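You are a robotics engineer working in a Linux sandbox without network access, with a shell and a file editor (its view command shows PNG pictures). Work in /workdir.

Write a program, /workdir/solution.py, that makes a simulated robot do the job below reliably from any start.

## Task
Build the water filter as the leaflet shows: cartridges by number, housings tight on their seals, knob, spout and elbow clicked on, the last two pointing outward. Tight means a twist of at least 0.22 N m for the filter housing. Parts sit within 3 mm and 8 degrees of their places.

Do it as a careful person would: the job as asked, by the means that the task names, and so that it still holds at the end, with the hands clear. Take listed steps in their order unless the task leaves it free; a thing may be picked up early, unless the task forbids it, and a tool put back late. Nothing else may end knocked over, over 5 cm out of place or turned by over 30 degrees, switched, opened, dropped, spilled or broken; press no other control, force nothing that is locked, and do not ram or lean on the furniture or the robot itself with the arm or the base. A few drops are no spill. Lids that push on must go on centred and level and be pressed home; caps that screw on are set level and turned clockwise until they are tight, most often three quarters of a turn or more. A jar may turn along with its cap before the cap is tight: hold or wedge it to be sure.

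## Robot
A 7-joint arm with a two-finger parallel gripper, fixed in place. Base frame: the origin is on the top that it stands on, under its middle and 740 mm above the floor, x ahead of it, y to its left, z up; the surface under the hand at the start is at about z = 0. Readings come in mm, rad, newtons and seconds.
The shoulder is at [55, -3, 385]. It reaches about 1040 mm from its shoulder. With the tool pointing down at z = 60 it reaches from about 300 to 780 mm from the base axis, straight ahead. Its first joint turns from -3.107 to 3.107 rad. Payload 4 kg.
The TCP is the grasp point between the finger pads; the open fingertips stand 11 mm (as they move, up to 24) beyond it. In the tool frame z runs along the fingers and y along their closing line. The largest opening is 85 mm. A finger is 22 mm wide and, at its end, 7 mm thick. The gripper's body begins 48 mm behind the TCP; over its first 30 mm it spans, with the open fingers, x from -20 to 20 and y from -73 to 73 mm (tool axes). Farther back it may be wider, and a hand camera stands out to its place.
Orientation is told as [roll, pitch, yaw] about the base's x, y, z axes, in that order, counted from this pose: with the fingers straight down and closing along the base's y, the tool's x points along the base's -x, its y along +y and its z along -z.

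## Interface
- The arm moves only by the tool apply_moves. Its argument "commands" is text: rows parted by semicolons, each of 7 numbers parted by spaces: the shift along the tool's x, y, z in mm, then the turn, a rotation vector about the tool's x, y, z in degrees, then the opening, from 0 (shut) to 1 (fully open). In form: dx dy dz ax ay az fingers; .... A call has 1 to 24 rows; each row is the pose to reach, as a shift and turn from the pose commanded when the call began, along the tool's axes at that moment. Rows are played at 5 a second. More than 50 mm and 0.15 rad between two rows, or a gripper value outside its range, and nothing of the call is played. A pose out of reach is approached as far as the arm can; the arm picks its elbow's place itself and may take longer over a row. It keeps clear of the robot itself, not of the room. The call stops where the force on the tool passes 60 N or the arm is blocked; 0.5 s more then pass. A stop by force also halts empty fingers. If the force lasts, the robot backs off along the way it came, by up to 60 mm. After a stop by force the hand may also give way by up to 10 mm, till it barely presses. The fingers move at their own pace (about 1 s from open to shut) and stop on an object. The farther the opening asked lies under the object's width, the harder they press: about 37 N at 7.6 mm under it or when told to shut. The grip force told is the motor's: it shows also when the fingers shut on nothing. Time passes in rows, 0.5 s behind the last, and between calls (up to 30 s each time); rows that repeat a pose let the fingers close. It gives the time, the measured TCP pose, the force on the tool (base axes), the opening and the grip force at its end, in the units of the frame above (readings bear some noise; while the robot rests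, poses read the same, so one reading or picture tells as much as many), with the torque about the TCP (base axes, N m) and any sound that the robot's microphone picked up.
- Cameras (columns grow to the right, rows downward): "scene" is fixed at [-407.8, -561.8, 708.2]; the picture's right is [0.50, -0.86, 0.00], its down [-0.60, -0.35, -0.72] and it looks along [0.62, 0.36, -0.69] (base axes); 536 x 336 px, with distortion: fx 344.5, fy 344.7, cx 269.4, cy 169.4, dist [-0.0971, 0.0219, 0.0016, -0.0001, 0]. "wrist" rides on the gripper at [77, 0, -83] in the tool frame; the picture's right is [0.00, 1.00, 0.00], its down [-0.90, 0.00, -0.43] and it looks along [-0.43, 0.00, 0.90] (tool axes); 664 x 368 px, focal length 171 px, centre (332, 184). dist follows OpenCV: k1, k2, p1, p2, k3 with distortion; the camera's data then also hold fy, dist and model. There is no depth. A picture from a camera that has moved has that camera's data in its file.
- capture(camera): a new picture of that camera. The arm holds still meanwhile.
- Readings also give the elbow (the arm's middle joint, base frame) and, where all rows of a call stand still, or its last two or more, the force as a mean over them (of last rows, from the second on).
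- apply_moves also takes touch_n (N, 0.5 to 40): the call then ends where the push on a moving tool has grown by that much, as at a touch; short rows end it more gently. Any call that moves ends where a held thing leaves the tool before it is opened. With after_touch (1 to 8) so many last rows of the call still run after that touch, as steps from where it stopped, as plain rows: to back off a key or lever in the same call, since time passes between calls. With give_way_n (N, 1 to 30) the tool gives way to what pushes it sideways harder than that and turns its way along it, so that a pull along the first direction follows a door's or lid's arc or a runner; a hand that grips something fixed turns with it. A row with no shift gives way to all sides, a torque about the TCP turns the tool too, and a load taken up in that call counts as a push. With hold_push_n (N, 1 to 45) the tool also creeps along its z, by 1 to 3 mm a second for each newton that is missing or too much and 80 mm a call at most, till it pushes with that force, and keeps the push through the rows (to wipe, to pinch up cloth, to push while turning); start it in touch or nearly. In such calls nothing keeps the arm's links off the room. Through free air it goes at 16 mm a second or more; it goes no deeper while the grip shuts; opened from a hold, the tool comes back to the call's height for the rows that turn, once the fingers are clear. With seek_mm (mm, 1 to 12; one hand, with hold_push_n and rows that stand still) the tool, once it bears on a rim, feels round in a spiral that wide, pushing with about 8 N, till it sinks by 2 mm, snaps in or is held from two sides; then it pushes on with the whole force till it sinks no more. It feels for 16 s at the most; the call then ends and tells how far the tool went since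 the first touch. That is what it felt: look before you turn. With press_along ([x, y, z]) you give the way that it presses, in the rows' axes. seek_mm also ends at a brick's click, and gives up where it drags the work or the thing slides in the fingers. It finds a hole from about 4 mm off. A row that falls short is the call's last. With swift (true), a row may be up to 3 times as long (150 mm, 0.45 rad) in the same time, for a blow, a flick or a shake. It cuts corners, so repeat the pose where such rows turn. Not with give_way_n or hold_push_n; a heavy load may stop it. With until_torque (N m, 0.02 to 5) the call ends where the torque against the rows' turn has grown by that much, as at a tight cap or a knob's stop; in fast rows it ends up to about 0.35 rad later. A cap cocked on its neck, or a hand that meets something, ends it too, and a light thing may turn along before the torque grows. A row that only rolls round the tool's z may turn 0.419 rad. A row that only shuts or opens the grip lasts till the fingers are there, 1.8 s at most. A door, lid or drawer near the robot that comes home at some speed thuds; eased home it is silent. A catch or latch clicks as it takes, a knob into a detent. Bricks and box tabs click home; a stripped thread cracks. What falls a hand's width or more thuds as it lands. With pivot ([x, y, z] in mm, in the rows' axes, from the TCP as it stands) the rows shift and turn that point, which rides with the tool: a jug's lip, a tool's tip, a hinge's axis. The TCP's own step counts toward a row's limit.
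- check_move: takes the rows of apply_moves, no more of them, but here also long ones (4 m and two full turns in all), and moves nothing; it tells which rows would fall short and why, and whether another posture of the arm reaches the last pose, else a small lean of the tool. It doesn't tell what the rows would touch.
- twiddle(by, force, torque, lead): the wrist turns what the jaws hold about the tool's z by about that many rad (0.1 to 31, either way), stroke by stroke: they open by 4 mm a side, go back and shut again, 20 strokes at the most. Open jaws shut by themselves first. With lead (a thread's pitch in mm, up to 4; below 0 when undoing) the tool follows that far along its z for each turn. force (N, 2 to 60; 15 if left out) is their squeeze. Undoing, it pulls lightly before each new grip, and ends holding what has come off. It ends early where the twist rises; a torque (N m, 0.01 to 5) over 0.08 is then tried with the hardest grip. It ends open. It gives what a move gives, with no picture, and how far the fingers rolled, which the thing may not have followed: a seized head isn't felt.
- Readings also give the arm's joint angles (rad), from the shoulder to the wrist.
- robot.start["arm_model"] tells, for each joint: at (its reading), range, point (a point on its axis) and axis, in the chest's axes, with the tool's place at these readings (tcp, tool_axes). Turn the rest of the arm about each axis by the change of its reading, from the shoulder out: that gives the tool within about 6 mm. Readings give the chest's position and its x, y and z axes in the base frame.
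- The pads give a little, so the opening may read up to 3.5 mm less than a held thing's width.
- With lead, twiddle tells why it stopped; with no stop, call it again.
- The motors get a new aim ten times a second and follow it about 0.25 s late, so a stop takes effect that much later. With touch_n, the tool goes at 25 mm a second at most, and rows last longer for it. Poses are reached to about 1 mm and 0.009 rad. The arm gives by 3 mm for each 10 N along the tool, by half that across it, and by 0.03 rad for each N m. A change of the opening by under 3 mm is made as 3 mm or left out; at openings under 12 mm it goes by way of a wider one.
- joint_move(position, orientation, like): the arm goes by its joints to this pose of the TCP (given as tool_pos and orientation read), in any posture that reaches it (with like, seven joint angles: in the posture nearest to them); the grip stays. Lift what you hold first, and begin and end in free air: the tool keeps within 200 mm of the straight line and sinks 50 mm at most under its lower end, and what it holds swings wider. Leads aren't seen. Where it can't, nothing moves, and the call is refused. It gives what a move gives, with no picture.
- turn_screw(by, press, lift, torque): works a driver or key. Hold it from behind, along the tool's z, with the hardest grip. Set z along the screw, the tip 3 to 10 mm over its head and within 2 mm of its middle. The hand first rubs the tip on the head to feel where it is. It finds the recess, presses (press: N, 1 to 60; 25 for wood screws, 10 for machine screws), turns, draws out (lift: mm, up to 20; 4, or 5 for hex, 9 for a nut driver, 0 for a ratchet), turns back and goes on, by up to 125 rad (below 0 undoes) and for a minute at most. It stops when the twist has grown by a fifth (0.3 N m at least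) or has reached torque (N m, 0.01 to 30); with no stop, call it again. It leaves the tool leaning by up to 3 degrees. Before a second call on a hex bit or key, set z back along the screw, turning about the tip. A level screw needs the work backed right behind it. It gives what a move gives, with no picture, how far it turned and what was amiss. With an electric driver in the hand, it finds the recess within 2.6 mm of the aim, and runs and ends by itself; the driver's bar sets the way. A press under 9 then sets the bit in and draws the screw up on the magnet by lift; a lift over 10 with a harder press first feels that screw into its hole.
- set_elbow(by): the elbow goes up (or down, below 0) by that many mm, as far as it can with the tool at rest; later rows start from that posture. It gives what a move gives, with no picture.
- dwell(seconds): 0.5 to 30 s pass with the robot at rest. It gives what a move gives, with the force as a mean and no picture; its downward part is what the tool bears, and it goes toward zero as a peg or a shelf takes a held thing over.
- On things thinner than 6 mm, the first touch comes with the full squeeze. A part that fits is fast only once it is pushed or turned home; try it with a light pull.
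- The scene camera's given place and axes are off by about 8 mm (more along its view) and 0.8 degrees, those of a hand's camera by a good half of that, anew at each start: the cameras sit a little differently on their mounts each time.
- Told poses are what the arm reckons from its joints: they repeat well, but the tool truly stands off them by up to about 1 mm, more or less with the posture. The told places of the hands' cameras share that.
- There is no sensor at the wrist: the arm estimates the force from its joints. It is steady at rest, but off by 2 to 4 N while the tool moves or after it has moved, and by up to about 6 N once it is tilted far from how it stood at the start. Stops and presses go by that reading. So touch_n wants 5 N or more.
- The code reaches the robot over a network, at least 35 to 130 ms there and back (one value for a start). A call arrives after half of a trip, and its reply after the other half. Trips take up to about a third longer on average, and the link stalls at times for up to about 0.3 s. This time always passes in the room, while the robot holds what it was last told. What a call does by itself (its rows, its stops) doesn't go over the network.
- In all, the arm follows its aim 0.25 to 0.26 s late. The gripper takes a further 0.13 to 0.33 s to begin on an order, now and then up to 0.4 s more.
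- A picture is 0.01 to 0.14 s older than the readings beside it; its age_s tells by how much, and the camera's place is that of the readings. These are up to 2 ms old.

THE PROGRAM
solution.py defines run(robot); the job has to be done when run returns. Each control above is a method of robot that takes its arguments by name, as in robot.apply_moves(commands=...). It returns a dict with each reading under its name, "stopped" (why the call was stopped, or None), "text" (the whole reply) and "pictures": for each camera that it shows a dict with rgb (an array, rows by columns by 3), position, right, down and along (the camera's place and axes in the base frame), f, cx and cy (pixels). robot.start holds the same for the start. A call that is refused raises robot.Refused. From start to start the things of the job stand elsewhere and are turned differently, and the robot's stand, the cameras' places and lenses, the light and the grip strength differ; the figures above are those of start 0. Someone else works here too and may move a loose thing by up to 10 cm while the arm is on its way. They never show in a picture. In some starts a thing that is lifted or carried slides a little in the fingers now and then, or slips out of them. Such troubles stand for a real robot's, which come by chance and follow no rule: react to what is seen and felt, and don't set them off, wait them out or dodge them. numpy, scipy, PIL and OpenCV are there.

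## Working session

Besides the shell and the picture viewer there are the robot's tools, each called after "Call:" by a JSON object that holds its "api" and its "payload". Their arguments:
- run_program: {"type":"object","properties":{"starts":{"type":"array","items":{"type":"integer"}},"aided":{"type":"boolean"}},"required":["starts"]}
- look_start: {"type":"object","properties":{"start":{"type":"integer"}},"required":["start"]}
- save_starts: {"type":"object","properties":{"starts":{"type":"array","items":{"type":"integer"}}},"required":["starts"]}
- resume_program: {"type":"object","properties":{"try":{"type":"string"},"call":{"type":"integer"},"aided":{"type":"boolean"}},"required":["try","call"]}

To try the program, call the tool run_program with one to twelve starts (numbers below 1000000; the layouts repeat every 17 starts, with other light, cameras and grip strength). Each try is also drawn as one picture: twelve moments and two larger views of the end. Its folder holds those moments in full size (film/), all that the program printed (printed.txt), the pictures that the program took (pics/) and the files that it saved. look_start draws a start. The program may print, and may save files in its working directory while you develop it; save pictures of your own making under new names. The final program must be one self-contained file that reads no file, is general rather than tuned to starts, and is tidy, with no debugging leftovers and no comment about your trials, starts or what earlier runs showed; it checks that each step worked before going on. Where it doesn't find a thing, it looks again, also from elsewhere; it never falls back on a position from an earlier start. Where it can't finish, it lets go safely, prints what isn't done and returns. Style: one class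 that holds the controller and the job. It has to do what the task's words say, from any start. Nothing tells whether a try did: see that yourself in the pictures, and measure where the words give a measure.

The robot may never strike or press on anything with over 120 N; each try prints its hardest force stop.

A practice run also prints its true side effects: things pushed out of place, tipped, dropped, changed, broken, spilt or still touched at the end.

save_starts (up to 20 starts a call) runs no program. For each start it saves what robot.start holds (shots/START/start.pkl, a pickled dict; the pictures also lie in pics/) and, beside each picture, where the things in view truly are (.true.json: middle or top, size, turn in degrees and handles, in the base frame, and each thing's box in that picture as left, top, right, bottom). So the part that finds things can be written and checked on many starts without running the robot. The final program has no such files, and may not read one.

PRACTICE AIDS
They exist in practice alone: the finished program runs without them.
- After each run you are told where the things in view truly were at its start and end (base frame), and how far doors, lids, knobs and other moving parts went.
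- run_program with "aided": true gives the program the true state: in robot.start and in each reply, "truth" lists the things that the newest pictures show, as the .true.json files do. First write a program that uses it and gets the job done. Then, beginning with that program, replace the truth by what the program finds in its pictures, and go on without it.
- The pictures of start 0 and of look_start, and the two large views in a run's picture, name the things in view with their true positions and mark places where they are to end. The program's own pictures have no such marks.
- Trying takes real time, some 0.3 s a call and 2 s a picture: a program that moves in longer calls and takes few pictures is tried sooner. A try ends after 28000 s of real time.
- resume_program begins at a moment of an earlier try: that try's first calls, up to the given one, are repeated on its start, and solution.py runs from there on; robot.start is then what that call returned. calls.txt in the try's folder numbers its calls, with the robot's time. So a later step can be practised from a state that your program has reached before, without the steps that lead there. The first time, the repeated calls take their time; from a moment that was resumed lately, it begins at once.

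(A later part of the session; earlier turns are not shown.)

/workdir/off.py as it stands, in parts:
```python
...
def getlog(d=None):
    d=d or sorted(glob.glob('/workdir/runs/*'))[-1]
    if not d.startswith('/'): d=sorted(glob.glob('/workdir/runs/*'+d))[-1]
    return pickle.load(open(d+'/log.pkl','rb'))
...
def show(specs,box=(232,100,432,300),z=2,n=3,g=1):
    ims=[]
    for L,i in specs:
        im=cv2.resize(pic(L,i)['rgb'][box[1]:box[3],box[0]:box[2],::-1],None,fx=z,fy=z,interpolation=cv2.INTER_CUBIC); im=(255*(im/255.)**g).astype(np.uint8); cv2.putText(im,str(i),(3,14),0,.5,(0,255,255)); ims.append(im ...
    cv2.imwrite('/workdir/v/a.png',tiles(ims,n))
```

```bash
cd /workdir && cat src/c_see.py src/d_find.py dev/wrap.py
```

```text
# ---------------------------------------------------------------------------- pictures


def colour_gain(images):
    """Factors for red, green and blue that make white neutral and the table's green 1."""
    rgb = np.concatenate([image[:200:4, ::4].reshape(-1, 3) for image in images]) + 4.0
    warmth = np.log(rgb[:, 0] / rgb[:, 2])
    pale = rgb[(abs(warmth - 0.1) < 0.22) & (rgb.max(1) < 245)]
    pale = pale[pale[:, 1] > np.percentile(pale[:, 1], 85)]
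    white = np.median(pale / pale[:, 1:2], 0)
    wood = rgb[warmth - np.log(white[0] / white[2]) > 0.42]
    return 1 / (white * np.percentile(wood[:, 1], 60))


def colour_maps(image, gain):
    """For each colour, how much of it (in per cent) each pixel has; shining chrome counts double."""
    rgb = ((image + 4.0) * gain).astype(np.float32)
    r, g, b = np.moveaxis(np.log(cv2.GaussianBlur(rgb, (0, 0), 0.6) + 0.03), 2, 0)
    red = ramp(r - 2 * g + b, 0.08, 0.3) * ramp(r - b, 0.25, 0.4)
    green = ramp(np.minimum(g - r, g - b), 0.05, 0.2)
    blue = ramp(b - r, 0.12, 0.4) * ramp(b - g, 0.0, 0.12)
    grey = ramp(r - b, 0.38, 0.2) * ramp(b - r, 0.35, 0.15) * (1 - green)
    shares = dict(red=red, green=green, blue=blue, white=grey * ramp(b, -0.45, -0.05),
                  chrome=grey + ramp(b, -0.2, 0.5),
                  wood=ramp(r - b, 0.24, 0.38) * (1 - red) * ramp(g, -1.7, -1.2),
                  black=ramp(r, -0.15, -0.5) * ramp(r - b, 0.5, 0.3) * (1 - green) * (1 - blue))
    return {colour: np.uint8(100 * share + 0.5) for colour, share in shares.items()}


def coloured(view, gain):
    view.gain, view.maps = gain, colour_maps(view.image, gain)
    return view


def make_view(picture, gap):
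    """A picture with its camera's pose; `clear` is 1 where the fingers are not in the way."""
    told = pose_of(picture['position'])
    axes = np.array([picture['right'], picture['down'], picture['along']]).T
    told[:3, :3] = Rotation.from_matrix(axes).as_matrix()
    view = Record(image=picture['rgb'], told=told, tool=told @ np.linalg.inv(CAMERA), gap=gap,
                  f=picture['f'], centre=np.array([picture['cx'], picture['cy']]) - 0.5)
    return mounted(view, np.eye(4))


def mounted(view, mount):
    """Corrects a view for how the camera truly sits on its mount."""
    view.pose = view.told @ mount
    view.clear = np.zeros(view.image.shape[:2], np.uint8)
    view.clear[1:-1, 1:-1] = 1
    for low, high in hand_boxes(view.gap)[:9]:
        corners = carried(view.tool, lattice(*zip(low, high)).reshape(-1, 3))
        cv2.fillConvexPoly(view.clear, cv2.convexHull(project(view, corners).round().astype(np.int32)), 0)
    view.clear = cv2.erode(view.clear, np.ones((5, 5)))
    return view


def unmasked(view):
    """The view with the pixels around the fingers."""
    return Record(**{**vars(view), 'clear': np.ones_like(view.clear)})


def project(view, points, pose=None):
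    q = local(view.pose if pose is None else pose, points)
    pixels = q[..., :2] / np.maximum(q[..., 2:], 1.0) * view.f + view.centre
    return np.where(q[..., 2:] > 1, np.clip(pixels, -5000, 5000), -5000)


def sample(image, pixels):
    """An image's values at any array of pixels, 0 outside it."""
    flat = pixels.reshape(-1, 2).astype(np.float32)
    grid = np.resize(flat, (len(flat) // 512 + 1, 512, 2))
    values = cv2.remap(np.float32(image), grid, None, cv2.INTER_LINEAR)
    return values.reshape((-1,) + image.shape[2:])[:len(flat)].reshape(pixels.shape[:-1] + image.shape[2:])


def seen(views, points, colour):
    """A colour's mean share over the views at these points; steep, near views count most."""
    weights, shares = 0.0, 0.0
    for view in views:
        pixels = project(view, points)
        way = view.pose[:3, 3] - points
        weight = sample(view.clear, pixels) * (way[..., 2] / length(way)) ** 3 * 400 / length(way)
        weights += weight
        shares += weight * np.minimum(sample(view.maps[colour], pixels) / 100, 1)
    return shares / np.maximum(weights, 0.3)


def find_edges(view, pixels, normals, colour, reach):
    """Where, within reach along the outward normals, the colour ends; and which were found."""
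    steps = np.arange(-reach - 2.5, reach + 2.51, 0.5)
    path = pixels[:, None] + normals[:, None] * steps[:, None]
    slope = length(ndimage.gaussian_filter1d(sample(view.image, path) * view.gain, 1.3, 1, 1))
    share = sample(view.maps[colour], path) / 100
    before, at, after = slope[:, 3:-5], slope[:, 4:-4], slope[:, 5:-3]
    fall = (share[:, :-8] - share[:, 8:]) * (at >= before) * (at >= after)
    rows = np.arange(len(pixels))
    best = np.argmax(fall * np.sqrt(at), 1)
    before, at, after = before[rows, best], at[rows, best], after[rows, best]
    offset = steps[best + 4] + 0.25 * (before - after) / np.minimum(before - 2 * at + after, -1e-9)
    found = pixels + normals * np.clip(offset, -reach - 1, reach + 1)[:, None]
    return found, (fall[rows, best] > 0.3) & (sample(view.clear, found) > 0.99)


def match_outline(view, outline, reach):
    """Pairs an outline, pieces of (colour, points, tangents, inner point), with a view's edges."""
    pairs, count = [np.zeros((0, 7))], 0
    for colour, points, tangents, inner in outline:
        pixels = project(view, points)
        normals = unit((project(view, points + 0.1 * tangents) - pixels)[:, ::-1] * [1, -1])
        normals *= np.sign(((pixels - project(view, inner)) * normals).sum(1))[:, None]
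        shown = sample(view.clear, pixels) > 0.99
        if shown.any():
            found, good = find_edges(view, pixels[shown], normals[shown], colour, reach)
            pairs.append(np.hstack([points[shown], found, normals[shown]])[good])
            count += shown.sum()
    pairs = np.vstack(pairs)
    return Record(view=view, points=pairs[:, :3], pixels=pairs[:, 3:5], normals=pairs[:, 5:],
                  count=count)


def misses(matches, motion, mount=None):
    """How many pixels each matched point lies off its edge after a motion of the thing."""
    return np.concatenate([
        ((project(m.view, carried(motion, m.points), None if mount is None else m.view.told @ mount)
          - m.pixels) * m.normals).sum(1) for m in matches])


def base_outline(pose, view, density=1):
    """The rounded upper edges of the base where they stand out against what is behind."""
    eye, pieces = local(pose, view.pose[:3, 3]), []
    core = BASE_SIZE * [0.5, 0.5, 1] - BASE_ROUNDING
    for axis, count in ((0, 28), (1, 56)):
        along = np.eye(3)[1 - axis]
        for out in (np.eye(3)[axis], -np.eye(3)[axis]):
            middle = (out + [0, 0, 1]) * core
            if (eye - middle) @ out < 0:
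                normal = unit(np.cross(along, eye - middle))
                middle = middle + BASE_ROUNDING * normal * np.sign(normal @ out)
                points = middle + np.linspace(-1, 1, count * density)[:, None] * along * (core - 5)
                pieces.append(('white', carried(pose, points), pose[:3, 1 - axis],
                               carried(pose, middle - 10 * out)))
    return pieces


def pad_outline(view):
    """The inner edges of the fully open pads, along their ends and their far sides."""
    tool, pieces = view.told @ np.linalg.inv(CAMERA), []
    for y in (-42.7, 42.7):
        for ends in (((-7, y, 10), (4, y, 10)), ((-11, y, 4), (-11, y, -14))):
            points = carried(tool, np.linspace(*ends, 3))
            pieces.append(('black', points, points[1] - points[0], carried(tool, (0, y, -8))))
    return pieces


def search_white(views, height, area, half, yaws, zones):
    """The best (score, pose) of a flat pattern; zones gives its white and its other points."""
    step = 4
    grid = carried(area, lattice(*[np.arange(-h, h + 1, step) for h in half], [height])[:, :, 0])
    white = seen(views, grid, 'white').astype(np.float32)
    patch = lattice(*[np.arange(-240, 241, step)] * 2, [0])[:, :, 0]
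    guesses = []
    for yaw in yaws:
        inside, around = zones(*local(standing(0, 0, 0, yaw), patch).transpose(2, 0, 1)[:2])
        score = cv2.filter2D(white, -1, inside / inside.sum() - around / around.sum())
        guesses.append((score.max(), *grid.reshape(-1, 3)[score.argmax(), :2], yaw))
    score, x, y, yaw = max(guesses)
    return score, standing(x, y, 0, yaw + yaw_of(area))


def search_base(views, former=None):
    """The rough pose of the white slab, or None; its blue spigots or a former pose tell its ends apart."""
    def zones(x, y):
        beyond = np.maximum(abs(x) - BASE_SIZE[0] / 2, abs(y) - BASE_SIZE[1] / 2)
        return (beyond < 0) & (beyond > -25), (beyond > 0) & (beyond < 25)

    score, pose = search_white(views, BASE_SIZE[2], standing(250, 0), (650, 850),
                               np.arange(0, PI, 0.05), zones)
    spigots = np.vstack([circle(3, 62, 6) + (*socket, 0) for socket in SOCKETS])
    poses = [pose, pose @ standing(0, 0, 0, PI)]
    votes = [seen(views, carried(pose, spigots), 'blue')[0].mean() for pose in poses]
    if former is not None:
        votes = [pose[:2, 0] @ former[:2, 0] for pose in poses]
    return poses[np.argmax(votes)] if score > 0.45 and abs(votes[0] - votes[1]) > 0.08 else None


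def search_leaflet(views, base):
    """The middle of the leaflet's foot edge behind the base, with y toward its back, or None."""
    def zones(x, y):
        beyond = np.maximum(abs(x) - LEAFLET_WIDTH / 2, -y)
        return (beyond < 0) & (beyond > -20) & (y < 70), (beyond > 0) & (beyond < 20) & (y < 70)

    score, pose = search_white(views, 0, base @ standing(0, 260), (460, 220),
                               np.arange(-0.7, 0.7, 0.025), zones)
    DBG('leaflet', score)
    return pose if score > 0.45 else None


def calibrate(views, base):
    """The camera's true seat on its mount and the base's pose, from the base's and pads' edges."""
    mount, values = np.eye(4), np.zeros(9)
    spread = np.array([50, 50, 0.5, 15, 15, 15, 0.025, 0.025, 0.025])

    def unpack(v):
        return base @ standing(v[0], v[1], 0, v[2]), pose_of(v[3:6], v[6:])

    def errors(v):
        new_pose, new_mount = unpack(v)
        return np.r_[misses(matches, new_pose @ np.linalg.inv(pose), new_mount),
                     misses(pads, np.eye(4), new_mount), v / spread]

    pose = base
    for reach in (12, 8, 4, 2, 1.5):
        matches = [match_outline(view, base_outline(pose, view), reach) for view in views]
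        pads = [match_outline(unmasked(view), pad_outline(view) if reach < 3 else [], reach)
                for view in views]
        result = least_squares(errors, values, loss='cauchy', f_scale=reach / 5, x_scale=spread)
        values = result.x
        pose, mount = unpack(values)
        views = [mounted(view, mount) for view in views]
    support = (abs(result.fun[:-9]) < 1).sum() / max(1, sum(m.count for m in matches + pads))
    DBG(values[3:6], np.degrees(values[6:]), support, np.median(abs(result.fun)))
    return mount, pose, support

def hulls_of(rods, pose, view):
    """The outline of each rod in a picture."""
    ring, hulls = circle(1, count=32)[:, :2], []
    for piece in rods:
        rims = [end + piece.radius * ring @ piece.sides for end in (piece.start, piece.end)]
        hulls.append(cv2.convexHull(project(view, carried(pose, np.vstack(rims))).astype(np.float32)))
    return hulls


def masked(view, world, target=None):
    """The view without the pixels of the parts that may hide a target part, or of all parts."""
    def distance(part):
        return length(part.pose[:2, 3] - view.pose[:2, 3])

    shapes = [(RODS[part.kind], part.pose) for part in world.parts
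              if target is None or distance(part) < distance(target) - 10]
    if target is not None and target.kind == 'seal':
        shapes.append((NECKS, world.base))
    clear = np.ones_like(view.clear)
    for rods, pose in shapes:
        if local(view.pose, pose[:3, 3])[2] > 40:
            for hull in hulls_of(rods, pose, view):
                cv2.fillConvexPoly(clear, hull.round().astype(np.int32), 0)
    return Record(**{**vars(view), 'clear': view.clear * cv2.erode(clear, np.ones((3, 3)))})


def part_outline(kind, pose, view):
    """The coloured stretches of a part's silhouette."""
    eye, hulls = local(pose, view.pose[:3, 3]), hulls_of(RODS[kind], pose, view)
    pieces = []
    for piece, own in zip(RODS[kind], hulls):
        if piece.colour is None:
            continue
        points, tangents = [], []
        outward = circle(1, count=int(piece.radius * 3))[:, :2] @ piece.sides
        for end, facing in ((piece.start, -piece.axis), (piece.end, piece.axis)):
            edge = outward[(outward @ (eye - end) > piece.radius) != (facing @ (eye - end) > 0)]
            points += list(end + piece.radius * edge)
            tangents += list(np.cross(edge, piece.axis))
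        across = piece.sides @ (eye - piece.start)
        if length(across) > piece.radius:
            seen_length = piece.length * length(across) / length(eye - piece.start)
            for sign in (-1, 1):
                angle = np.arctan2(*across[::-1]) + sign * np.arccos(piece.radius / length(across))
                flank = piece.start + piece.radius * np.array([np.cos(angle), np.sin(angle)]) @ piece.sides
                for t in np.linspace(0, piece.length, int(seen_length / 2) + 2)[1:-1]:
                    points.append(flank + t * piece.axis)
                    tangents.append(piece.axis)
        if points:
            points = carried(pose, points)
            outer = [all(cv2.pointPolygonTest(hull, tuple(pixel), True) < 0.05
                         for hull in hulls if hull is not own) for pixel in project(view, points)]
            pieces.append((piece.colour, points[outer], np.array(tangents)[outer] @ pose[:3, :3].T,
                           carried(pose, (piece.start + piece.end) / 2)))
    return pieces


def fit(views, kind, pose, spread, reaches=(5, 2.5, 1.5), frame=None):
    """Moves a thing until its outline lies on the views' edges.

    spread tells how far it may shift along and turn about the axes of frame (upright axes
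    through the thing if left out). Gives the pose and the share of the outline that was found.
    """
    frame = pose_of(pose[:3, 3]) if frame is None else frame
    spread = np.r_[spread, 0.4]
    free = np.flatnonzero(spread)
    start, values = np.linalg.inv(frame) @ pose, np.zeros(len(free))

    def unpack(v):
        full = np.zeros(7)
        full[free] = v * spread[free]
        return frame @ pose_of(full[:3], full[3:6]) @ start, full[6]

    def errors(v):
        new_pose, blur = unpack(v)
        return np.r_[misses(matches, new_pose @ np.linalg.inv(pose)) + blur, v * 0.7]

    for reach in reaches:
        matches = [match_outline(view, base_outline(pose, view, 3) if kind == 'base'
                                 else part_outline(kind, pose, view), reach) for view in views]
        result = least_squares(errors, values, loss='soft_l1', f_scale=reach / 5, xtol=1e-4)
        values = result.x
        pose = unpack(values)[0]
    return pose, (abs(result.fun[:-len(free)]) < 1).sum() / max(20, sum(m.count for m in matches))


def top_view_probes(kind, rest):
    """Points on and just beside a resting part as seen from above: (point, colour, weight)."""
    points, colours = skin(RODS[kind], 1.0)
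    points = carried(rest, points)
    corner = points[:, :2].min(0) - 12
    cells = ((points[:, :2] - corner) / 2).round().astype(int)
    top = np.full(cells.max(0) + 7, -1)
    order = np.argsort(points[:, 2])
    top[tuple(cells[order].T)] = order
    gap, nearest = ndimage.distance_transform_edt(top < 0, return_indices=True)
    depth = ndimage.distance_transform_edt(top >= 0)
    top = top[tuple(nearest)]
    probes = []
    for zone, sign in (((depth > 1) & (depth < 4), 1), ((gap > 1) & (gap < 4), -1)):
        spots = np.argwhere(zone & colours[top].astype(bool))
        spots = spots[np.argsort(np.arange(len(spots)) * 0.618 % 1)[:48]]
        probes += [((*(corner + 2 * spot), points[top[tuple(spot)], 2]), colours[top[tuple(spot)]],
                    sign / len(spots)) for spot in spots]
    return probes


def search_part(views, kind, rest, area, half, count, turns):
    """The likeliest poses, as (score, pose), of a part that rests so within half around area."""
    step, layer, rim = 2, 7, 70
    grid = carried(area, lattice(*[np.arange(-h, h + 1, step) for h in half], [0])[:, :, 0])
    probes, layers = top_view_probes(kind, rest), {}
    for point, colour, _ in probes:
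        level = round(point[2] / layer)
        if (level, colour) not in layers:
            share = seen(views, grid + (0, 0, level * layer), colour)
            layers[level, colour] = np.pad(share.astype(np.float32), rim, 'edge')
    best, best_yaw = np.full(grid.shape[:2], -1.0), np.zeros(grid.shape[:2])
    for yaw in np.arange(turns) * 2 * PI / turns:
        cells = carried(standing(0, 0, 0, yaw), [probe[0] for probe in probes])[:, :2] / step + rim
        score = sum(weight * layers[round(point[2] / layer), colour][i:i + len(grid), j:j + len(grid[0])]
                    for (point, colour, weight), (i, j) in zip(probes, cells.round().astype(int)))
        best_yaw[score > best] = yaw
        best = np.maximum(best, score)
    found = []
    for _ in range(count):
        peak = np.unravel_index(best.argmax(), best.shape)
        found.append((best[peak], standing(*grid[peak], best_yaw[peak] + yaw_of(area)) @ rest))
        best[length(grid - grid[peak]) < 25] = -1
    return found


def nearest_views(views, point, count=5):
    showing = [view for view in views if sample(view.clear, project(view, point)) > 0]
    return sorted(showing, key=lambda view: length(view.pose[:3, 3] - point))[:count]


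def is_shown(part, support):
    """Whether that share of its outline proves a part; a white one hardly stands out on the base."""
    return support > (0.25 if RODS[part.kind][0].colour == 'white' and part.pose[2, 3] > DECK - 5 else 0.42)


def is_possible(world, part):
    """Whether a part would neither float nor lie inside something known."""
    points = points_of(part)
    heights = points[:, 2] - fixed_heights(world, points)
    if (heights < -6).mean() > 0.2 or heights.min() > 25 or length(middle_of(part) - SHOULDER) > 950:
        return False
    others = [other for other in world.parts if other.kind == part.kind
              or 'seal' not in (part.kind, other.kind) and (part.kind != 'housing' or other.seat is None)]
    return all(distance_to_rods(RODS[other.kind], local(other.pose, points)).min() > -2.2
               and length(middle_of(other) - middle_of(part)) > 15 for other in others)


def guess_parts(views, world, kind, rests):
    """Parts of a kind that the views seem to show resting in these ways, as (merit, part)."""
    guesses = []
    for rest in rests:
        turns = 36 if kind in POINTING or 0.1 < tilt_of(rest) < 3 else 1
        for score, pose in search_part(views, kind, rest, world.base @ standing(-40, 20), (540, 330),
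                                       10, turns):
            part = new_part(kind, pose)
            near = nearest_views(views, middle_of(part))
            if score > 0.2 and near and is_possible(world, part):
                part.pose, support = fit(near, kind, pose, (8, 8, 0, 0, 0, 0.3 * (turns > 1)), (3, 1.5))
                guesses.append((score + support, part))
    return sorted(guesses, key=lambda guess: -guess[0])


def is_lacking(world, kind):
    return sum(step[0] == kind for step in STEPS) > sum(part.kind == kind for part in world.parts)


def is_on(part, goal):
    """Whether a part lies so near its goal that it only needs fastening."""
    offset = np.linalg.inv(goal) @ part.pose
    return length(offset[:2, 3]) < 3 and offset[2, 3] < 15 and tilt_of(offset) < 0.4


def part_on(world, kind, seat):
    """The part that has been put on a seat or is seen to lie there, if any."""
    for part in world.parts:
        if part.kind == kind and is_on(part, world.base @ seat):
            if part.seat is None and kind not in POINTING:
                part.seat, part.pose = seat, world.base @ seat
            return part if part.seat is not None else None
    return None


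def find_clutter(views, world):
    """Heights of whatever else may stand about: columns where no view sees the table."""
    grid = MAP_POINTS[2::4, 2::4]
    heights = np.zeros(grid.shape[:2], np.float32)
    known = cv2.dilate(known_heights(world), np.ones((17, 17)))[2::4, 2::4]
    rising = known == 0
    for z in np.arange(10, LEAFLET_HEIGHT, 20):
        rising[rising] = seen(views, grid[rising] + (0, 0, z), 'wood') < 0.12
        heights[rising] = z + 20
    heights = cv2.morphologyEx(heights, cv2.MORPH_OPEN, np.ones((2, 2)))
    return cv2.resize(heights, None, fx=4, fy=4, interpolation=cv2.INTER_NEAREST)

# ---- dev wrapper
import sys, pickle, traceback, time
TRUTH=[[]]; LOG=[]
def FMT(x):
    if isinstance(x,str): return x
    x=np.asarray(x,float)
    return '%.3g'%round(float(x),2) if x.ndim==0 else '['+' '.join('%.4g'%round(v,2 if abs(v)<10 else 1) for v in x.ravel())+']'
def DBG(*a): print('%3d'%len(LOG),*[FMT(x) for x in a])
def SIX(T): return np.r_[T[:3,3],Rotation.from_matrix(T[:3,:3]).as_rotvec(degrees=True)].round(1)
NAME={'filter housing':'housing','mineral cartridge':'mineral','sediment cartridge':'sediment','carbon cartridge':'carbon','housing seal':'seal','flow knob':'knob','inlet elbow':'elbow','gooseneck spout':'spout'}
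def ERR(part,frame=None):
    T=[t for t in TRUTH[0] if NAME.get(t['name'])==part.kind]
    if not T: return ''
    c=carried(part.pose,(dict(elbow=8.5,spout=19.5).get(part.kind,0),0,HEIGHTS[part.kind]/2)); t=min(T,key=lambda t:length(t['centre']-c)); d=t['centre']-c
    if frame is not None: d=d@frame[:3,:3]
    return 'true '+FMT(d.round(1))+' tilt %s'%t.get('tilt')+(' yaw %.0f'%np.degrees(wrap(np.radians(t['yaw'])+PI*(part.kind=='elbow')-yaw_of(part.pose))) if part.kind in POINTING else '')
CASES=[]
def CASE(tag,job,part):
    CASES.append(dict(tag=tag,i=len(LOG),kind=part.kind,pose=part.pose,mount=job.mount,gain=job.gain,gap=job.reply['finger_gap'],hand=job.hand,base=job.world.base)); return ''
def WHERE(kind): return ' '.join('%s tilt %s;'%(FMT(t['centre']),t['tilt']) for t in TRUTH[0] if NAME.get(t['name'])==kind)
def FINAL():
    b=[t for t in TRUTH[0] if 'base' in t['name']][0]; B=standing(*b['centre'][:2],0,np.radians(b['yaw'])); out=[]
    for k,seat in STEPS[3:]:
        c=carried(B@seat,(dict(elbow=8.5,spout=19.5).get(k,0),0,HEIGHTS[k]/2)); T=[t for t in TRUTH[0] if NAME.get(t['name'])==k]
        if not T: out.append(k[:3]+' ?'); continue
        t=min(T,key=lambda t:length(t['centre']-c)); out.append('%s %.0f'%(k[:3],length(t['centre']-c))+('/t%d'%t['tilt'] if t['tilt'] else '')+('/y%.0f'%np.degrees(wrap(np.radians(t['yaw']-b['yaw']))) if k in POINTING else ''))
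    return ' '.join(out)
KNOWN={}; NEXTRA=[0]
def EXTRA(merit):
    NEXTRA[0]+=merit>0.6; return False
def ISIT(part):
    c=middle_of(part); d=[length(c[:2]-p[:2]) for n,v in KNOWN.items() if NAME.get(n)==part.kind for p in v]
    return 'REAL' if d and min(d)<26 else 'FALSE'
def WATCH():
    for t in TRUTH[0]:
        k=KNOWN.setdefault(t['name'],[]); c=np.array(t['centre'],float)
        if all(length(c-p)>6 for p in k):
            if len(k)>=(3 if 'housing' in t['name'] else 1) and t['foot_top_z'][0]<20 and len(LOG)>52 and t['name']!='leaflet':
                DBG('MOVED',t['name'],min(k,key=lambda p:length(c-p)),c,'tilt',t.get('tilt') or 0)
            k.append(c)
class Proxy:
    def __init__(s,r): s.r=r; s.start=r.start; s.Refused=r.Refused
    def __getattr__(s,n):
        def f(**k):
            try: r=getattr(s.r,n)(**k)
            except s.Refused as e: LOG.append((n,k,str(e))); DBG('REFUSED',n,str(e)); raise
            LOG.append((n,k,{**r,'pictures':{c:{**p,'rgb':cv2.imencode('.png',p['rgb'])[1]} for c,p in (r.get('pictures') or {}).items()}}))
            if n=='capture': TRUTH[0]=r.get('truth') or []; WATCH()
            if r.get('heard'): DBG('HEARD',str(r['heard']))
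            if 'out of reach' in r['text'] or r.get('stopped') and 'as much as was asked' not in r['stopped'] and n not in('twiddle','set_elbow'): n=='set_elbow' or DBG('TEXT',n,str(r['stopped'] or [l for l in r['text'].split('\n') if 'out of reach' in l])[:110])
            return r
        return f
_run=run
def run(robot):
    if 'replay' not in type(robot).__dict__: sys.stdout=open('o.txt','w',buffering=1)
    t0=time.process_time()
    try: _run(Proxy(robot))
    except Exception: print(traceback.format_exc()[-700:])
    print('END calls',len(LOG),'cpu %.0f'%(time.process_time()-t0),'time',[l[2]['time_s'] for l in LOG if 'time_s' in l[2]][-1])
    if 'replay' not in type(robot).__dict__: pickle.dump(({k:v for k,v in robot.start.items() if k!='pictures'}|dict(cases=CASES),LOG),open('log.pkl','wb'))
ATTEMPTS=4
```

```bash
cd /workdir && cat calls.py off.py; ls runs | tail -10; ls runs/025_start118; sed -n 1,200p runs/025_start118/o.txt | grep -v "^ *[0-9]* \(base\|sure\)" | awk '$1>=270' | cut -c1-170; python calls.py 025_start118 288 300
```

```text
import sys
exec(open('/workdir/off.py').read())
def calls(d,a,b,w=90):
    S,L=getlog(d)
    for i in range(a,b+1):
        n,k,r=L[i-1]
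        if isinstance(r,str): print(i,n,r[:w]); continue
        if 'tool_pos' not in r: print(i,n); continue
        print(i,n[:5],{a:b for a,b in k.items() if a!='commands'} or '',k.get('commands','').count(';')+1,np.round(r['tool_pos'],1),'F',np.round(r['force'],0),'gap %.1f/%.0f'%(r['finger_gap'],r['finger_force']),str(r['stopped'] or '')[:w],r.get('heard') or '')
if __name__=='__main__': calls(sys.argv[1],int(sys.argv[2]),int(sys.argv[3]),int((sys.argv+[90])[4]))
import glob,pickle,sys,time
VERB=[1]
def DBG(*a):
    if VERB[0]: print('   ',*[np.round(x,2) if not isinstance(x,str) else x for x in a])
for f in sorted(glob.glob('/workdir/src/*.py')): exec(compile(open(f).read(),f,'exec'))
np.set_printoptions(precision=2,suppress=True,linewidth=220)
STARTS=[0,18]+list(range(2,17))
def load(s):
    V,T=pickle.load(open(f'/workdir/data/s{s}.pkl','rb'))
    views=[make_view(c,85) for _,c in V]; g=colour_gain([v.image for v in views[:11]])
    for v,(t,_) in zip(views,V): coloured(v,g); v.tag=t
    return views,T
def tiles(ims,n):
    ims=list(ims)
    while len(ims)%n: ims.append(ims[0]*0)
    return np.vstack([np.hstack(ims[i:i+n]) for i in range(0,len(ims),n)])
def loadc(s):
    V,T=load(s); m,q=pickle.load(open('/workdir/data/cal.pkl','rb'))[s]
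    for v in V: mounted(v,m)
    return V,T,q
COL=dict(wood=(20,60,110),white=(255,255,255),blue=(255,80,0),green=(0,255,0),red=(0,0,255),black=(160,0,160))
def comp(M): return np.clip(sum(m[...,None]*np.array(c) for m,c in zip(M,COL.values())),0,255).astype(np.uint8)
NAME={'filter housing':'housing','mineral cartridge':'mineral','sediment cartridge':'sediment','carbon cartridge':'carbon','housing seal':'seal','flow knob':'knob','inlet elbow':'elbow','gooseneck spout':'spout'}
def tpose(t):
    k=NAME[t['name']]; p=standing(*t['centre'][:2],t['foot_top_z'][0],np.radians(t['yaw']))
    return k,(p@standing(8.5,0,0,PI) if k=='elbow' else p@standing(-19.5,0) if k=='spout' else p)
def tparts(T): return [tpose(t) for t in T if t['name'] in NAME]
def crop(v,k,pose,size=300,draw=True):
    P=np.vstack([carried(pose,e+circle(r.radius,0,24)[:,:2]@r.sides) for r in RODS[k] for e in (r.start,r.end)]); uv=project(v,P)
    c=(uv.max(0)+uv.min(0))/2; s=size/((uv.max(0)-uv.min(0)).max()*1.15+8)
    M=np.array([[s,0,size/2-s*c[0]],[0,s,size/2-s*c[1]]]); im=cv2.warpAffine(np.ascontiguousarray(v.image[:,:,::-1]),M,(size,size),flags=cv2.INTER_CUBIC)
    if draw:
        for p in (uv-c)*s+size/2: cv2.circle(im,(int(round(p[0])),int(round(p[1]))),1,(0,255,255),-1)
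    return im
def getlog(d=None):
    d=d or sorted(glob.glob('/workdir/runs/*'))[-1]
    if not d.startswith('/'): d=sorted(glob.glob('/workdir/runs/*'+d))[-1]
    return pickle.load(open(d+'/log.pkl','rb'))
def meas(r):
    T=pose_of(r['tool_pos']); T[:3,:3]=Rotation.from_euler('xyz',r['orientation']).as_matrix()*[-1,1,-1]; return T
def SIX(T): return np.r_[T[:3,3],Rotation.from_matrix(T[:3,:3]).as_rotvec(degrees=True)]
def pic(L,i):
    p=dict(L[i-1][2]['pictures']['wrist']); p['rgb']=cv2.imdecode(p['rgb'],1); return p
def show(specs,box=(232,100,432,300),z=2,n=3,g=1):
    ims=[]
    for L,i in specs:
        im=cv2.resize(pic(L,i)['rgb'][box[1]:box[3],box[0]:box[2],::-1],None,fx=z,fy=z,interpolation=cv2.INTER_CUBIC); im=(255*(im/255.)**g).astype(np.uint8); cv2.putText(im,str(i),(3,14),0,.5,(0,255,255)); ims.append(im)
    cv2.imwrite('/workdir/v/a.png',tiles(ims,n))
024_start15
024_start9
025_start104
025_start107
025_start108
025_start111
025_start112
025_start115
025_start118
025_start15
calls.txt
film
film.png
log.pkl
o.txt
pics
printed.txt
solution.py
271 probe [0 0] 53.1
277 twiddle 12.6 e to the torque asked for [-0.38 0.56 1.01 2.48 -0.97 0.58 -1.53]
279 unwound [-0.52 0.33 0.74 2.43 -0.45 0.52 -0.56]
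288 top -1
289 plan housing 5.31 [0 0 106] [-1.91 261.2 104.4 -0.06 0.21 -0] 1
291 locate housing 0.77 true [1.1 -0.9 0.5] tilt 0 
293 locate housing 0.7 true [1.2 -0.7 0.5] tilt 0 
298 TEXT apply_moves stopped in row 4: the held thing left the tool; the commanded pose is now the measured one
Trouble: the housing slipped out of the fingers
299 MOVED filter housing [-73 -325 58] [-86 -255 30] tilt 92
299 TROUBLE 0 [-2.3 -193 226.7] [-86 -255 30] tilt 92; [228 -160 104] tilt 0; [171 -223 104] tilt 0;
301 HEARD thud
304 MOVED filter housing [-86 -255 30] [-506 -263 -712] tilt 90
326 leaflet 0.81
331 examine housing 0 0.01 [0.4 -0 -0.7 1 8.7 0] 
331 doubt housing 0.9 0 [85.5 8.5 47] FALSE
Trouble: no housing was found
332 TROUBLE 1 [125.3 -276.2 194.7] [-506 -263 -712] tilt 90; [228 -160 104] tilt 0; [171 -223 104] tilt 0;
359 leaflet 0.81
365 examine housing 0 0 [0.3 0.2 -0.5 -3.7 5.7 0] 
365 doubt housing 0.9 0 [85.1 8.02 47] FALSE
Trouble: no housing was found
366 TROUBLE 2 [125.4 -275.9 195.5] [-506 -263 -712] tilt 90; [228 -160 104] tilt 0; [171 -223 104] tilt 0;
393 leaflet 0.8
398 examine housing 0 0 [-0 0 0 0 -0 -0] 
398 doubt housing 0.9 0 [84.8 8.09 47] FALSE
Trouble: no housing was found
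399 TROUBLE 3 [125.3 -274.6 194.8] [-506 -263 -712] tilt 90; [228 -160 104] tilt 0; [171 -223 104] tilt 0;
Giving up: the housing could not be fitted. Not fitted: housing, knob, elbow, spout
405 DONE sed 0 car 0 min 1 hou 1 hou 1 hou 85 kno 522 elb 208/y49 spo 267/y-84
END calls 405 cpu 65 time 877.7
288 apply {'touch_n': 6} 16 [ 170.5 -222.6  185.7] F [3. 0. 4.] gap 0.0/25 stopped in row 13: the force on the tool changed by as much as was asked; the commanded po 
289 apply  3 [ 170.5 -222.6  205.9] F [0. 1. 0.] gap 0.0/26  
290 apply  21 [  -4.8 -193.9  199.2] F [1. 0. 2.] gap 69.9/0  
291 capture
292 apply  5 [  -1.9 -193.4  145.2] F [ 0. -1.  2.] gap 69.9/0  
293 capture
294 apply  3 [  -2.8 -193.8  138.8] F [ 0. -1.  1.] gap 69.9/0  
295 apply {'touch_n': 8} 9 [   0.1 -187.1  103.7] F [ 2. -0.  1.] gap 69.9/0  
296 apply  2 [   0.1 -187.   104. ] F [ 1. -0.  1.] gap 55.6/34  
297 apply  5 [  -2.4 -193.9  138.8] F [-0.  2. -3.] gap 55.6/34  
298 apply  16 [  -2.3 -193.   226.7] F [0. 1. 2.] gap 16.0/1 stopped in row 4: the held thing left the tool; the commanded pose is now the measured one 
299 capture
300 apply  2 [  -2.3 -193.2  226.7] F [-0.  0.  1.] gap 24.4/0  
```

```bash
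cd /workdir && awk '$1>=360 && $1<=420' runs/025_start108/o.txt | cut -c1-170; python calls.py 025_start108 368 378;  awk '$1>=76 && $1<=135' runs/025_start104/o.txt | cut -c1-170
```

```text
360 examine elbow 0.53 0.6 [0.7 0.4 1.2 0.4 -3 -0.8] 
360 pointing -0.83 0.53 true [-0.1 -0.5 1] tilt 0 yaw -0
364 top 0.59
365 HEARD snap
365 press 0.5 [-1 1.5 27] 103
366 plan spout 2.18 [3 0 106] [-1.29 398.9 111.7 -1.65 0 0] 1
369 locate spout 0.61 true [-1.2 0.3 -0.9] tilt 0 yaw -2 
371 locate spout 0.54 true [-1 -0.1 -0.9] tilt 0 yaw -2 
376 TEXT apply_moves stopped in row 7: the held thing left the tool; the commanded pose is now the measured one
377 MOVED gooseneck spout [154 -386 65] [243 -478 14] tilt 93
377 TROUBLE 0 [218.7 -358.1 228] [243 -478 14] tilt 93;
405 base 0.79 [-0.01 -1.34]
405 leaflet 0.8
410 examine spout 0.23 0.21 [1.3 -15.6 1.9 -8.7 -0.4 -5.2] 
410 doubt spout 0.9 0.23 [147 29.4 42] FALSE
414 examine spout 0.26 0.27 [1.8 9.1 -2.7 16.4 -0.2 -37.3] 
414 doubt spout 0.66 0.26 [-490 -89 -0] FALSE
420 examine spout 0.25 0.28 [-0.1 9.7 -6.5 10.9 0.4 13.6] 
420 doubt spout 0.59 0.25 [302.2 -59.5 0] FALSE
368 apply  19 [ 170.3 -383.7  218.7] F [ 1. -0. -1.] gap 29.9/0  
369 capture
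370 apply  5 [ 169.2 -382.2  168.1] F [ 1. -0.  1.] gap 29.9/0  
371 capture
372 apply  3 [ 169.  -382.2  146.3] F [ 0. -0. -1.] gap 29.9/0  
373 apply {'touch_n': 8} 9 [ 169.  -382.1  111.9] F [0. 1. 0.] gap 29.9/0  
374 apply  2 [ 169.  -382.1  111.8] F [0. 1. 0.] gap 8.3/36  
375 apply  5 [ 169.5 -383.   147.5] F [-1.  0.  0.] gap 8.3/9  
376 apply  17 [ 218.7 -358.1  228. ] F [-0. -1. -0.] gap 0.0/28 stopped in row 7: the held thing left the tool; the commanded pose is now the measured one 
377 capture
378 apply  2 [ 219.  -358.   228.2] F [-1.  1.  0.] gap 8.0/0  
 78 examine seal 0.96 0.93 [-1.2 -1.1 1.4 -1.6 2.1 -0] 
 78 seated 0 true [0.2 0.9 0.5] tilt 0
 78 plan seal 0 [0 24.6 2] [-0.71 576.5 40.7 -0.05 0 0] 1
 80 locate seal 0.95 true [0.9 -0.4 -0.5] tilt 0 
 82 locate seal 0.89 true [0.7 -0.5 -0.5] tilt 0 
 89 MOVED housing seal [299 -377 19] [304 -373 19] tilt 0
 89 MOVED seal rest [388 -386 8] [393 -382 8] tilt 0
 89 base 0.98 [-0.32 -0.3]
 89 load seal true [2.3 -0.3 -0.2] tilt 0
 97 examine seal 0.51 0.95 [-0.6 0.7 12.8 -12.2 -20 0] 
 97 seated 23.2 true [1.5 -0.6 10.5] tilt 23
 98 TROUBLE 0 [360.5 -243.9 124.1] [359 -259 55] tilt 23; [442 -249 45] tilt 0; [304 -373 19] tilt 0;
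125 base 0.99 [-0.61 -0.04]
125 leaflet 0.8
125 sure housing 1.48 REAL
125 sure housing 1.45 REAL
125 sure housing 1.37 REAL
125 sure mineral 1.7 REAL
125 sure carbon 1.43 REAL
125 sure sediment 1.37 REAL
125 sure seal 1.66 REAL
125 sure knob 1.7 REAL
125 sure elbow 1.51 REAL
131 examine spout 0.77 0.84 [-1 0.4 3.1 0.1 1.7 1.8] 
131 doubt spout 1.12 0.77 [355 -132.8 0] REAL
135 examine seal 0.52 0.99 [-0.9 0.7 12.2 -8.4 -21.5 -0] 
135 doubt seal 0.9 0.99 [-0.26 8.73 54.2] REAL
135 plan seal 1.53 [0 24.6 2] [-0.94 453.2 40.7 -0.35 0 0] 1
```

View /workdir/runs/025_start108/film.png

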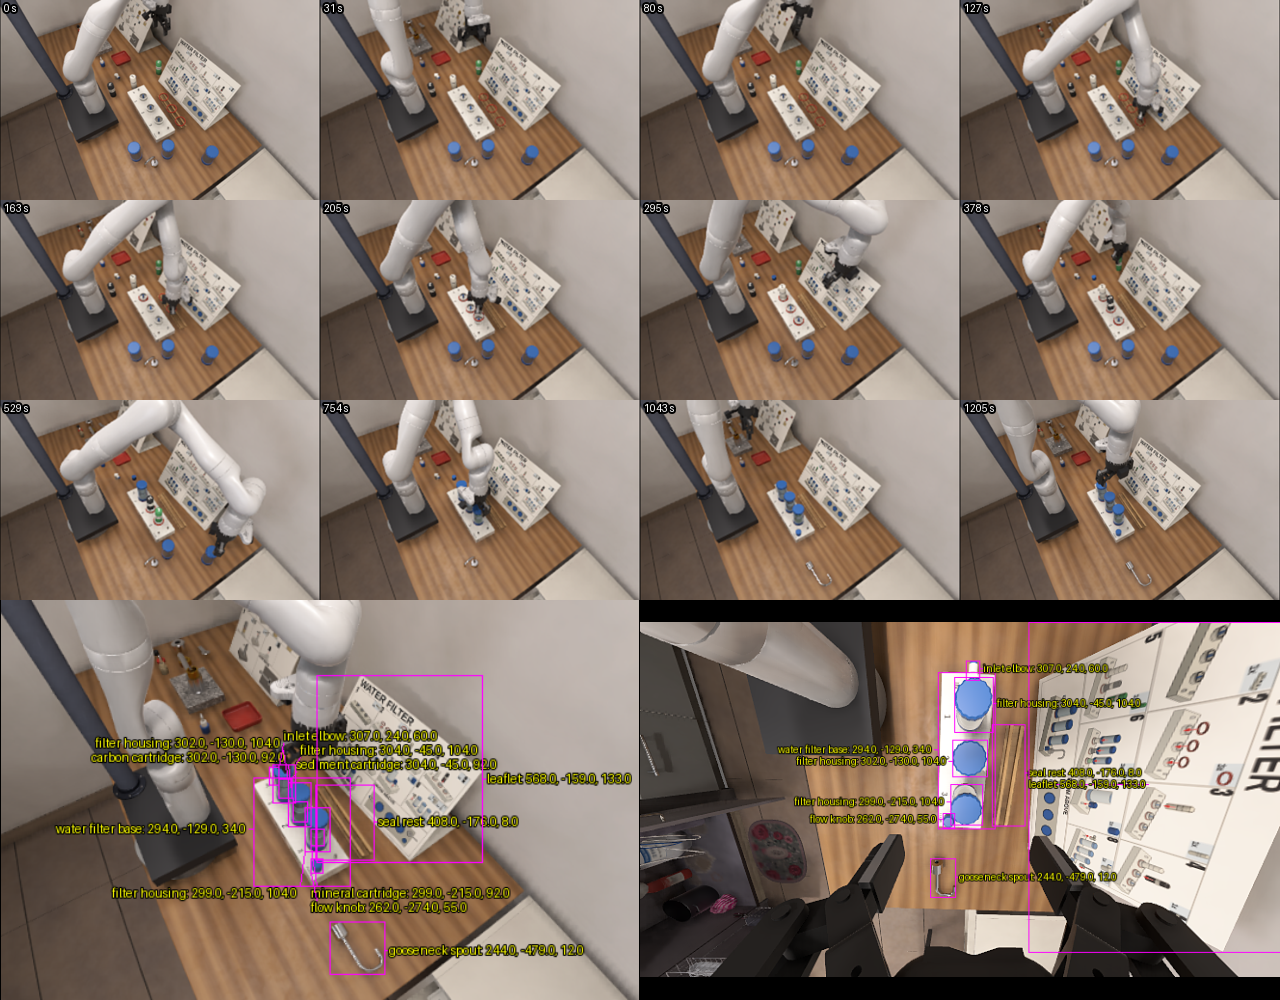

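```bash
cd /workdir && python calls.py 025_start104 78 98 60; python calls.py 025_start112 96 106 60; cat dev/x2.py; cat t24.py | head -60
```

```text
78 capture
79 apply  14 [ 495.4 -377.5  110.8] F [1. 0. 0.] gap 17.7/0  
80 capture
81 apply  4 [ 494.9 -376.3   75.9] F [1. 0. 1.] gap 17.7/0  
82 capture
83 apply  2 [ 495.  -376.4   76.2] F [ 0. -0.  1.] gap 17.7/0  
84 apply {'touch_n': 8} 8 [ 494.5 -376.6   48. ] F [1. 0. 2.] gap 17.7/0  
85 apply {'touch_n': 7} 8 [ 495.  -377.1   39.9] F [-2.  2.  6.] gap 17.7/0  
86 apply  2 [ 495.8 -378.3   40. ] F [-0. -1.  4.] gap 6.5/36  
87 apply  5 [ 494.8 -376.7   72.4] F [1. 0. 1.] gap 6.5/36  
88 apply  13 [ 372.7 -239.2  110.7] F [-0. -0.  1.] gap 6.5/36  
89 capture
90 apply  2 [ 372.8 -239.3  110.9] F [ 0. -1.  1.] gap 6.5/37  
91 apply {'touch_n': 7} 11 [ 372.7 -239.    84.6] F [0. 0. 1.] gap 6.5/37  
92 apply  2 [ 372.7 -239.    84.5] F [0. 0. 1.] gap 18.0/0  
93 apply  5 [ 373.  -239.4  135.2] F [-1.  1. -0.] gap 18.0/0  
94 apply  11 [ 343.  -263.1  123.9] F [0. 0. 1.] gap 85.2/0  
95 capture
96 apply  19 [ 360.5 -243.9  124.1] F [ 0. -1.  1.] gap 85.2/0  
97 capture
98 capture
96 capture
97 apply  4 [582.9  38.3  76.1] F [-0. -0. -0.] gap 18.0/0  
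98 capture
99 apply  2 [583.   38.3  76.2] F [-0. -0. -0.] gap 18.0/0  
100 apply {'touch_n': 8} 8 [582.8  38.8  48.3] F [0. 1. 2.] gap 18.0/0  
101 apply {'touch_n': 7} 8 [582.9  38.   39.9] F [-2.  0.  6.] gap 18.0/0  
102 apply  2 [584.5  37.8  40.2] F [0. 2. 4.] gap 6.5/6  
103 apply  5 [583.   38.6  72.2] F [0. 0. 1.] gap 6.5/6  
104 apply  16 [355.9  38.6 110.4] F [0. 0. 1.] gap 6.5/7  
105 capture
106 apply  2 [357.1  37.6 110.4] F [ 0. -1. -0.] gap 6.5/6  
def _build(self):
    self.opening=0; self.aim=self.hand; p=self.aim
    DBG('start',self.hand[:3,3],self.reply['force'])
    for r in (1.5,3,4.5):
        self.play([pose_of(o)@p for o in circle(r,0,12)]+[p,p],hold_push_n=25)
        DBG(r,self.hand[:3,3],self.reply['force'],self.clicked,self.reply['text'][-150:] if r==1.5 else '')
        p=self.aim=raised(p,self.hand[2,3]-p[2,3])
        if self.clicked: break
    self.rise(60); self.set_fingers(85); self.look(); print([(t['centre'],t['yaw'],t['tilt']) for t in TRUTH[0] if 'elbow' in t['name'] or 'base' in t['name']])
FilterBuilder.build=_build
exec(open('t23.py').read().split("if __name__=='__main__':\n    RODS")[0])
def over(v,k,pose,size=400,reach=2.5):
    P=carried(pose,skin(RODS[k],4)[0]); uv=project(v,P); c=(uv.max(0)+uv.min(0))/2; s=size/((uv.max(0)-uv.min(0)).max()*1.1+6)
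    M=np.array([[s,0,size/2-s*c[0]],[0,s,size/2-s*c[1]]]); im=cv2.warpAffine(np.ascontiguousarray(v.image[:,:,::-1]),M,(size,size),flags=cv2.INTER_CUBIC)
    o=part_outline(k,pose,v); m=match_outline(v,o,reach)
    for pts,col in ((project(v,np.vstack([p[1] for p in o])),(0,0,255)),(m.pixels,(0,255,0))):
        for p in (pts-c)*s+size/2: cv2.circle(im,(int(round(p[0])),int(round(p[1]))),1,col,-1)
    return im
if __name__=='__main__':
  ims=[];seen_=set()
  for d,c,T,ps in D:
    if T is not None and (d,c['tag']) not in seen_ and (d,c['tag']) in (('022_start15','examine'),('022_start2','examine'),('020_start8','locate')):
        seen_.add((d,c['tag'])); ims+=[over(v,'spout',T) for v in V(c,ps)]
  cv2.imwrite('v/a.png',tiles(ims,3))
```

```bash
cd /workdir && cat > t30.py <<'E'
exec(open('off.py').read())
S,L=getlog('025_start108')
for i in (377,405):
    r=L[i-1][2]
    print([t for t in r['truth'] if 'spout' in t['name']])
S,L2=getlog('025_start118')
print([t for t in L2[298][2]['truth'] if 'housing' in t['name'] and t['tilt']>5])
print(L2[297][2]['text'])
print(L[374][2]['text']); print(L[375][2]['text'])
show([(L,377),(L2,299)],box=(0,0,664,368),z=1,n=2)
E
python t30.py; grep -l "left the tool" runs/*/o.txt | wc -l; grep -c "" /dev/null; grep "left the tool" runs/02*/o.txt | cut -c1-120; ls runs | grep -c ^02
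```

```text
[{'name': 'gooseneck spout', 'centre': [243.0, -478.0, 14.0], 'size': [73.0, 34.0, 130.0], 'yaw': 3.0, 'tilt': 93, 'foot_top_z': [-8.0, 36.0]}]
[{'name': 'gooseneck spout', 'centre': [244.0, -479.0, 12.0], 'size': [73.0, 34.0, 130.0], 'yaw': -1.0, 'tilt': 96, 'foot_top_z': [-15.0, 38.0]}]
[{'name': 'filter housing', 'centre': [-86.0, -255.0, 30.0], 'size': [56.0, 56.0, 115.0], 'yaw': -1.0, 'tilt': 92, 'foot_top_z': [-8.0, 68.0]}]
time_s: 674.7
tool_pos: [-2.3, -193.0, 226.7]
orientation: [-0.004, -0.206, 1.178]
force: [0.2, 0.7, 1.6]
moment: [-0.16, 0.18, -0.28]
finger_gap: 16.0
finger_force: 0.8
joint angles: [-1.276, 0.274, 0.771, 2.361, -0.244, 0.806, 0.274]
elbow: [87.0, -115.1, 789.0]
joints allow a turn about the tool's z of: [4.887, -3.142]
chest position: [-0.1, 0.1, 384.9]
chest axes: [[1.0, 0.0, 0.0], [0.0, 1.0, 0.0], [0.0, 0.0, 1.0]]
stopped in row 4: the held thing left the tool; the commanded pose is now the measured one
time_s: 899.1
tool_pos: [169.5, -383.0, 147.5]
orientation: [0.002, 0.0, 0.218]
force: [-1.4, 0.4, 0.4]
moment: [-0.11, -0.26, -0.12]
finger_gap: 8.3
finger_force: 8.8
joint angles: [-1.028, 0.63, 0.377, 2.016, -0.414, 0.571, -1.232]
elbow: [184.0, -216.9, 723.0]
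joints allow a turn about the tool's z of: [2.443, -5.76]
chest position: [-0.0, -0.1, 384.7]
chest axes: [[1.0, 0.0, 0.0], [0.0, 1.0, 0.0], [0.0, 0.0, 1.0]]
time_s: 901.2
tool_pos: [218.7, -358.1, 228.0]
orientation: [0.0, 0.002, 0.618]
force: [-0.2, -0.9, -0.1]
moment: [0.11, -0.04, -0.13]
finger_gap: 0.0
finger_force: 28.4
joint angles: [-0.871, 0.445, 0.386, 1.967, -0.23, 0.771, -1.136]
elbow: [173.9, -143.9, 764.3]
joints allow a turn about the tool's z of: [2.793, -5.585]
chest position: [-0.0, -0.1, 384.7]
chest axes: [[1.0, 0.0, 0.0], [0.0, 1.0, 0.0], [0.0, 0.0, 1.0]]
stopped in row 7: the held thing left the tool; the commanded pose is now the measured one
8
0
runs/020_start10/o.txt:111 TEXT apply_moves stopped in row 2: the held thing left the tool; the commanded pose is now th
runs/020_start10/o.txt:Trouble: stopped in row 2: the held thing left the tool; the commanded pose is now the measured o
runs/020_start2/o.txt:110 TEXT apply_moves stopped in row 2: the held thing left the tool; the commanded pose is now the
runs/020_start2/o.txt:Trouble: stopped in row 2: the held thing left the tool; the commanded pose is now the measured on
runs/020_start3/o.txt:284 TEXT apply_moves stopped in row 5: the held thing left the tool; the commanded pose is now the
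runs/020_start4/o.txt:120 TEXT apply_moves stopped in row 3: the held thing left the tool; the commanded pose is now the
runs/020_start4/o.txt:Trouble: stopped in row 3: the held thing left the tool; the commanded pose is now the measured on
runs/024_start15/o.txt: 98 TEXT apply_moves stopped in row 7: the held thing left the tool; the commanded pose is now th
runs/024_start15/o.txt:181 TEXT apply_moves stopped in row 10: the held thing left the tool; the commanded pose is now t
runs/025_start108/o.txt:376 TEXT apply_moves stopped in row 7: the held thing left the tool; the commanded pose is now t
runs/025_start118/o.txt:298 TEXT apply_moves stopped in row 4: the held thing left the tool; the commanded pose is now t
35
```

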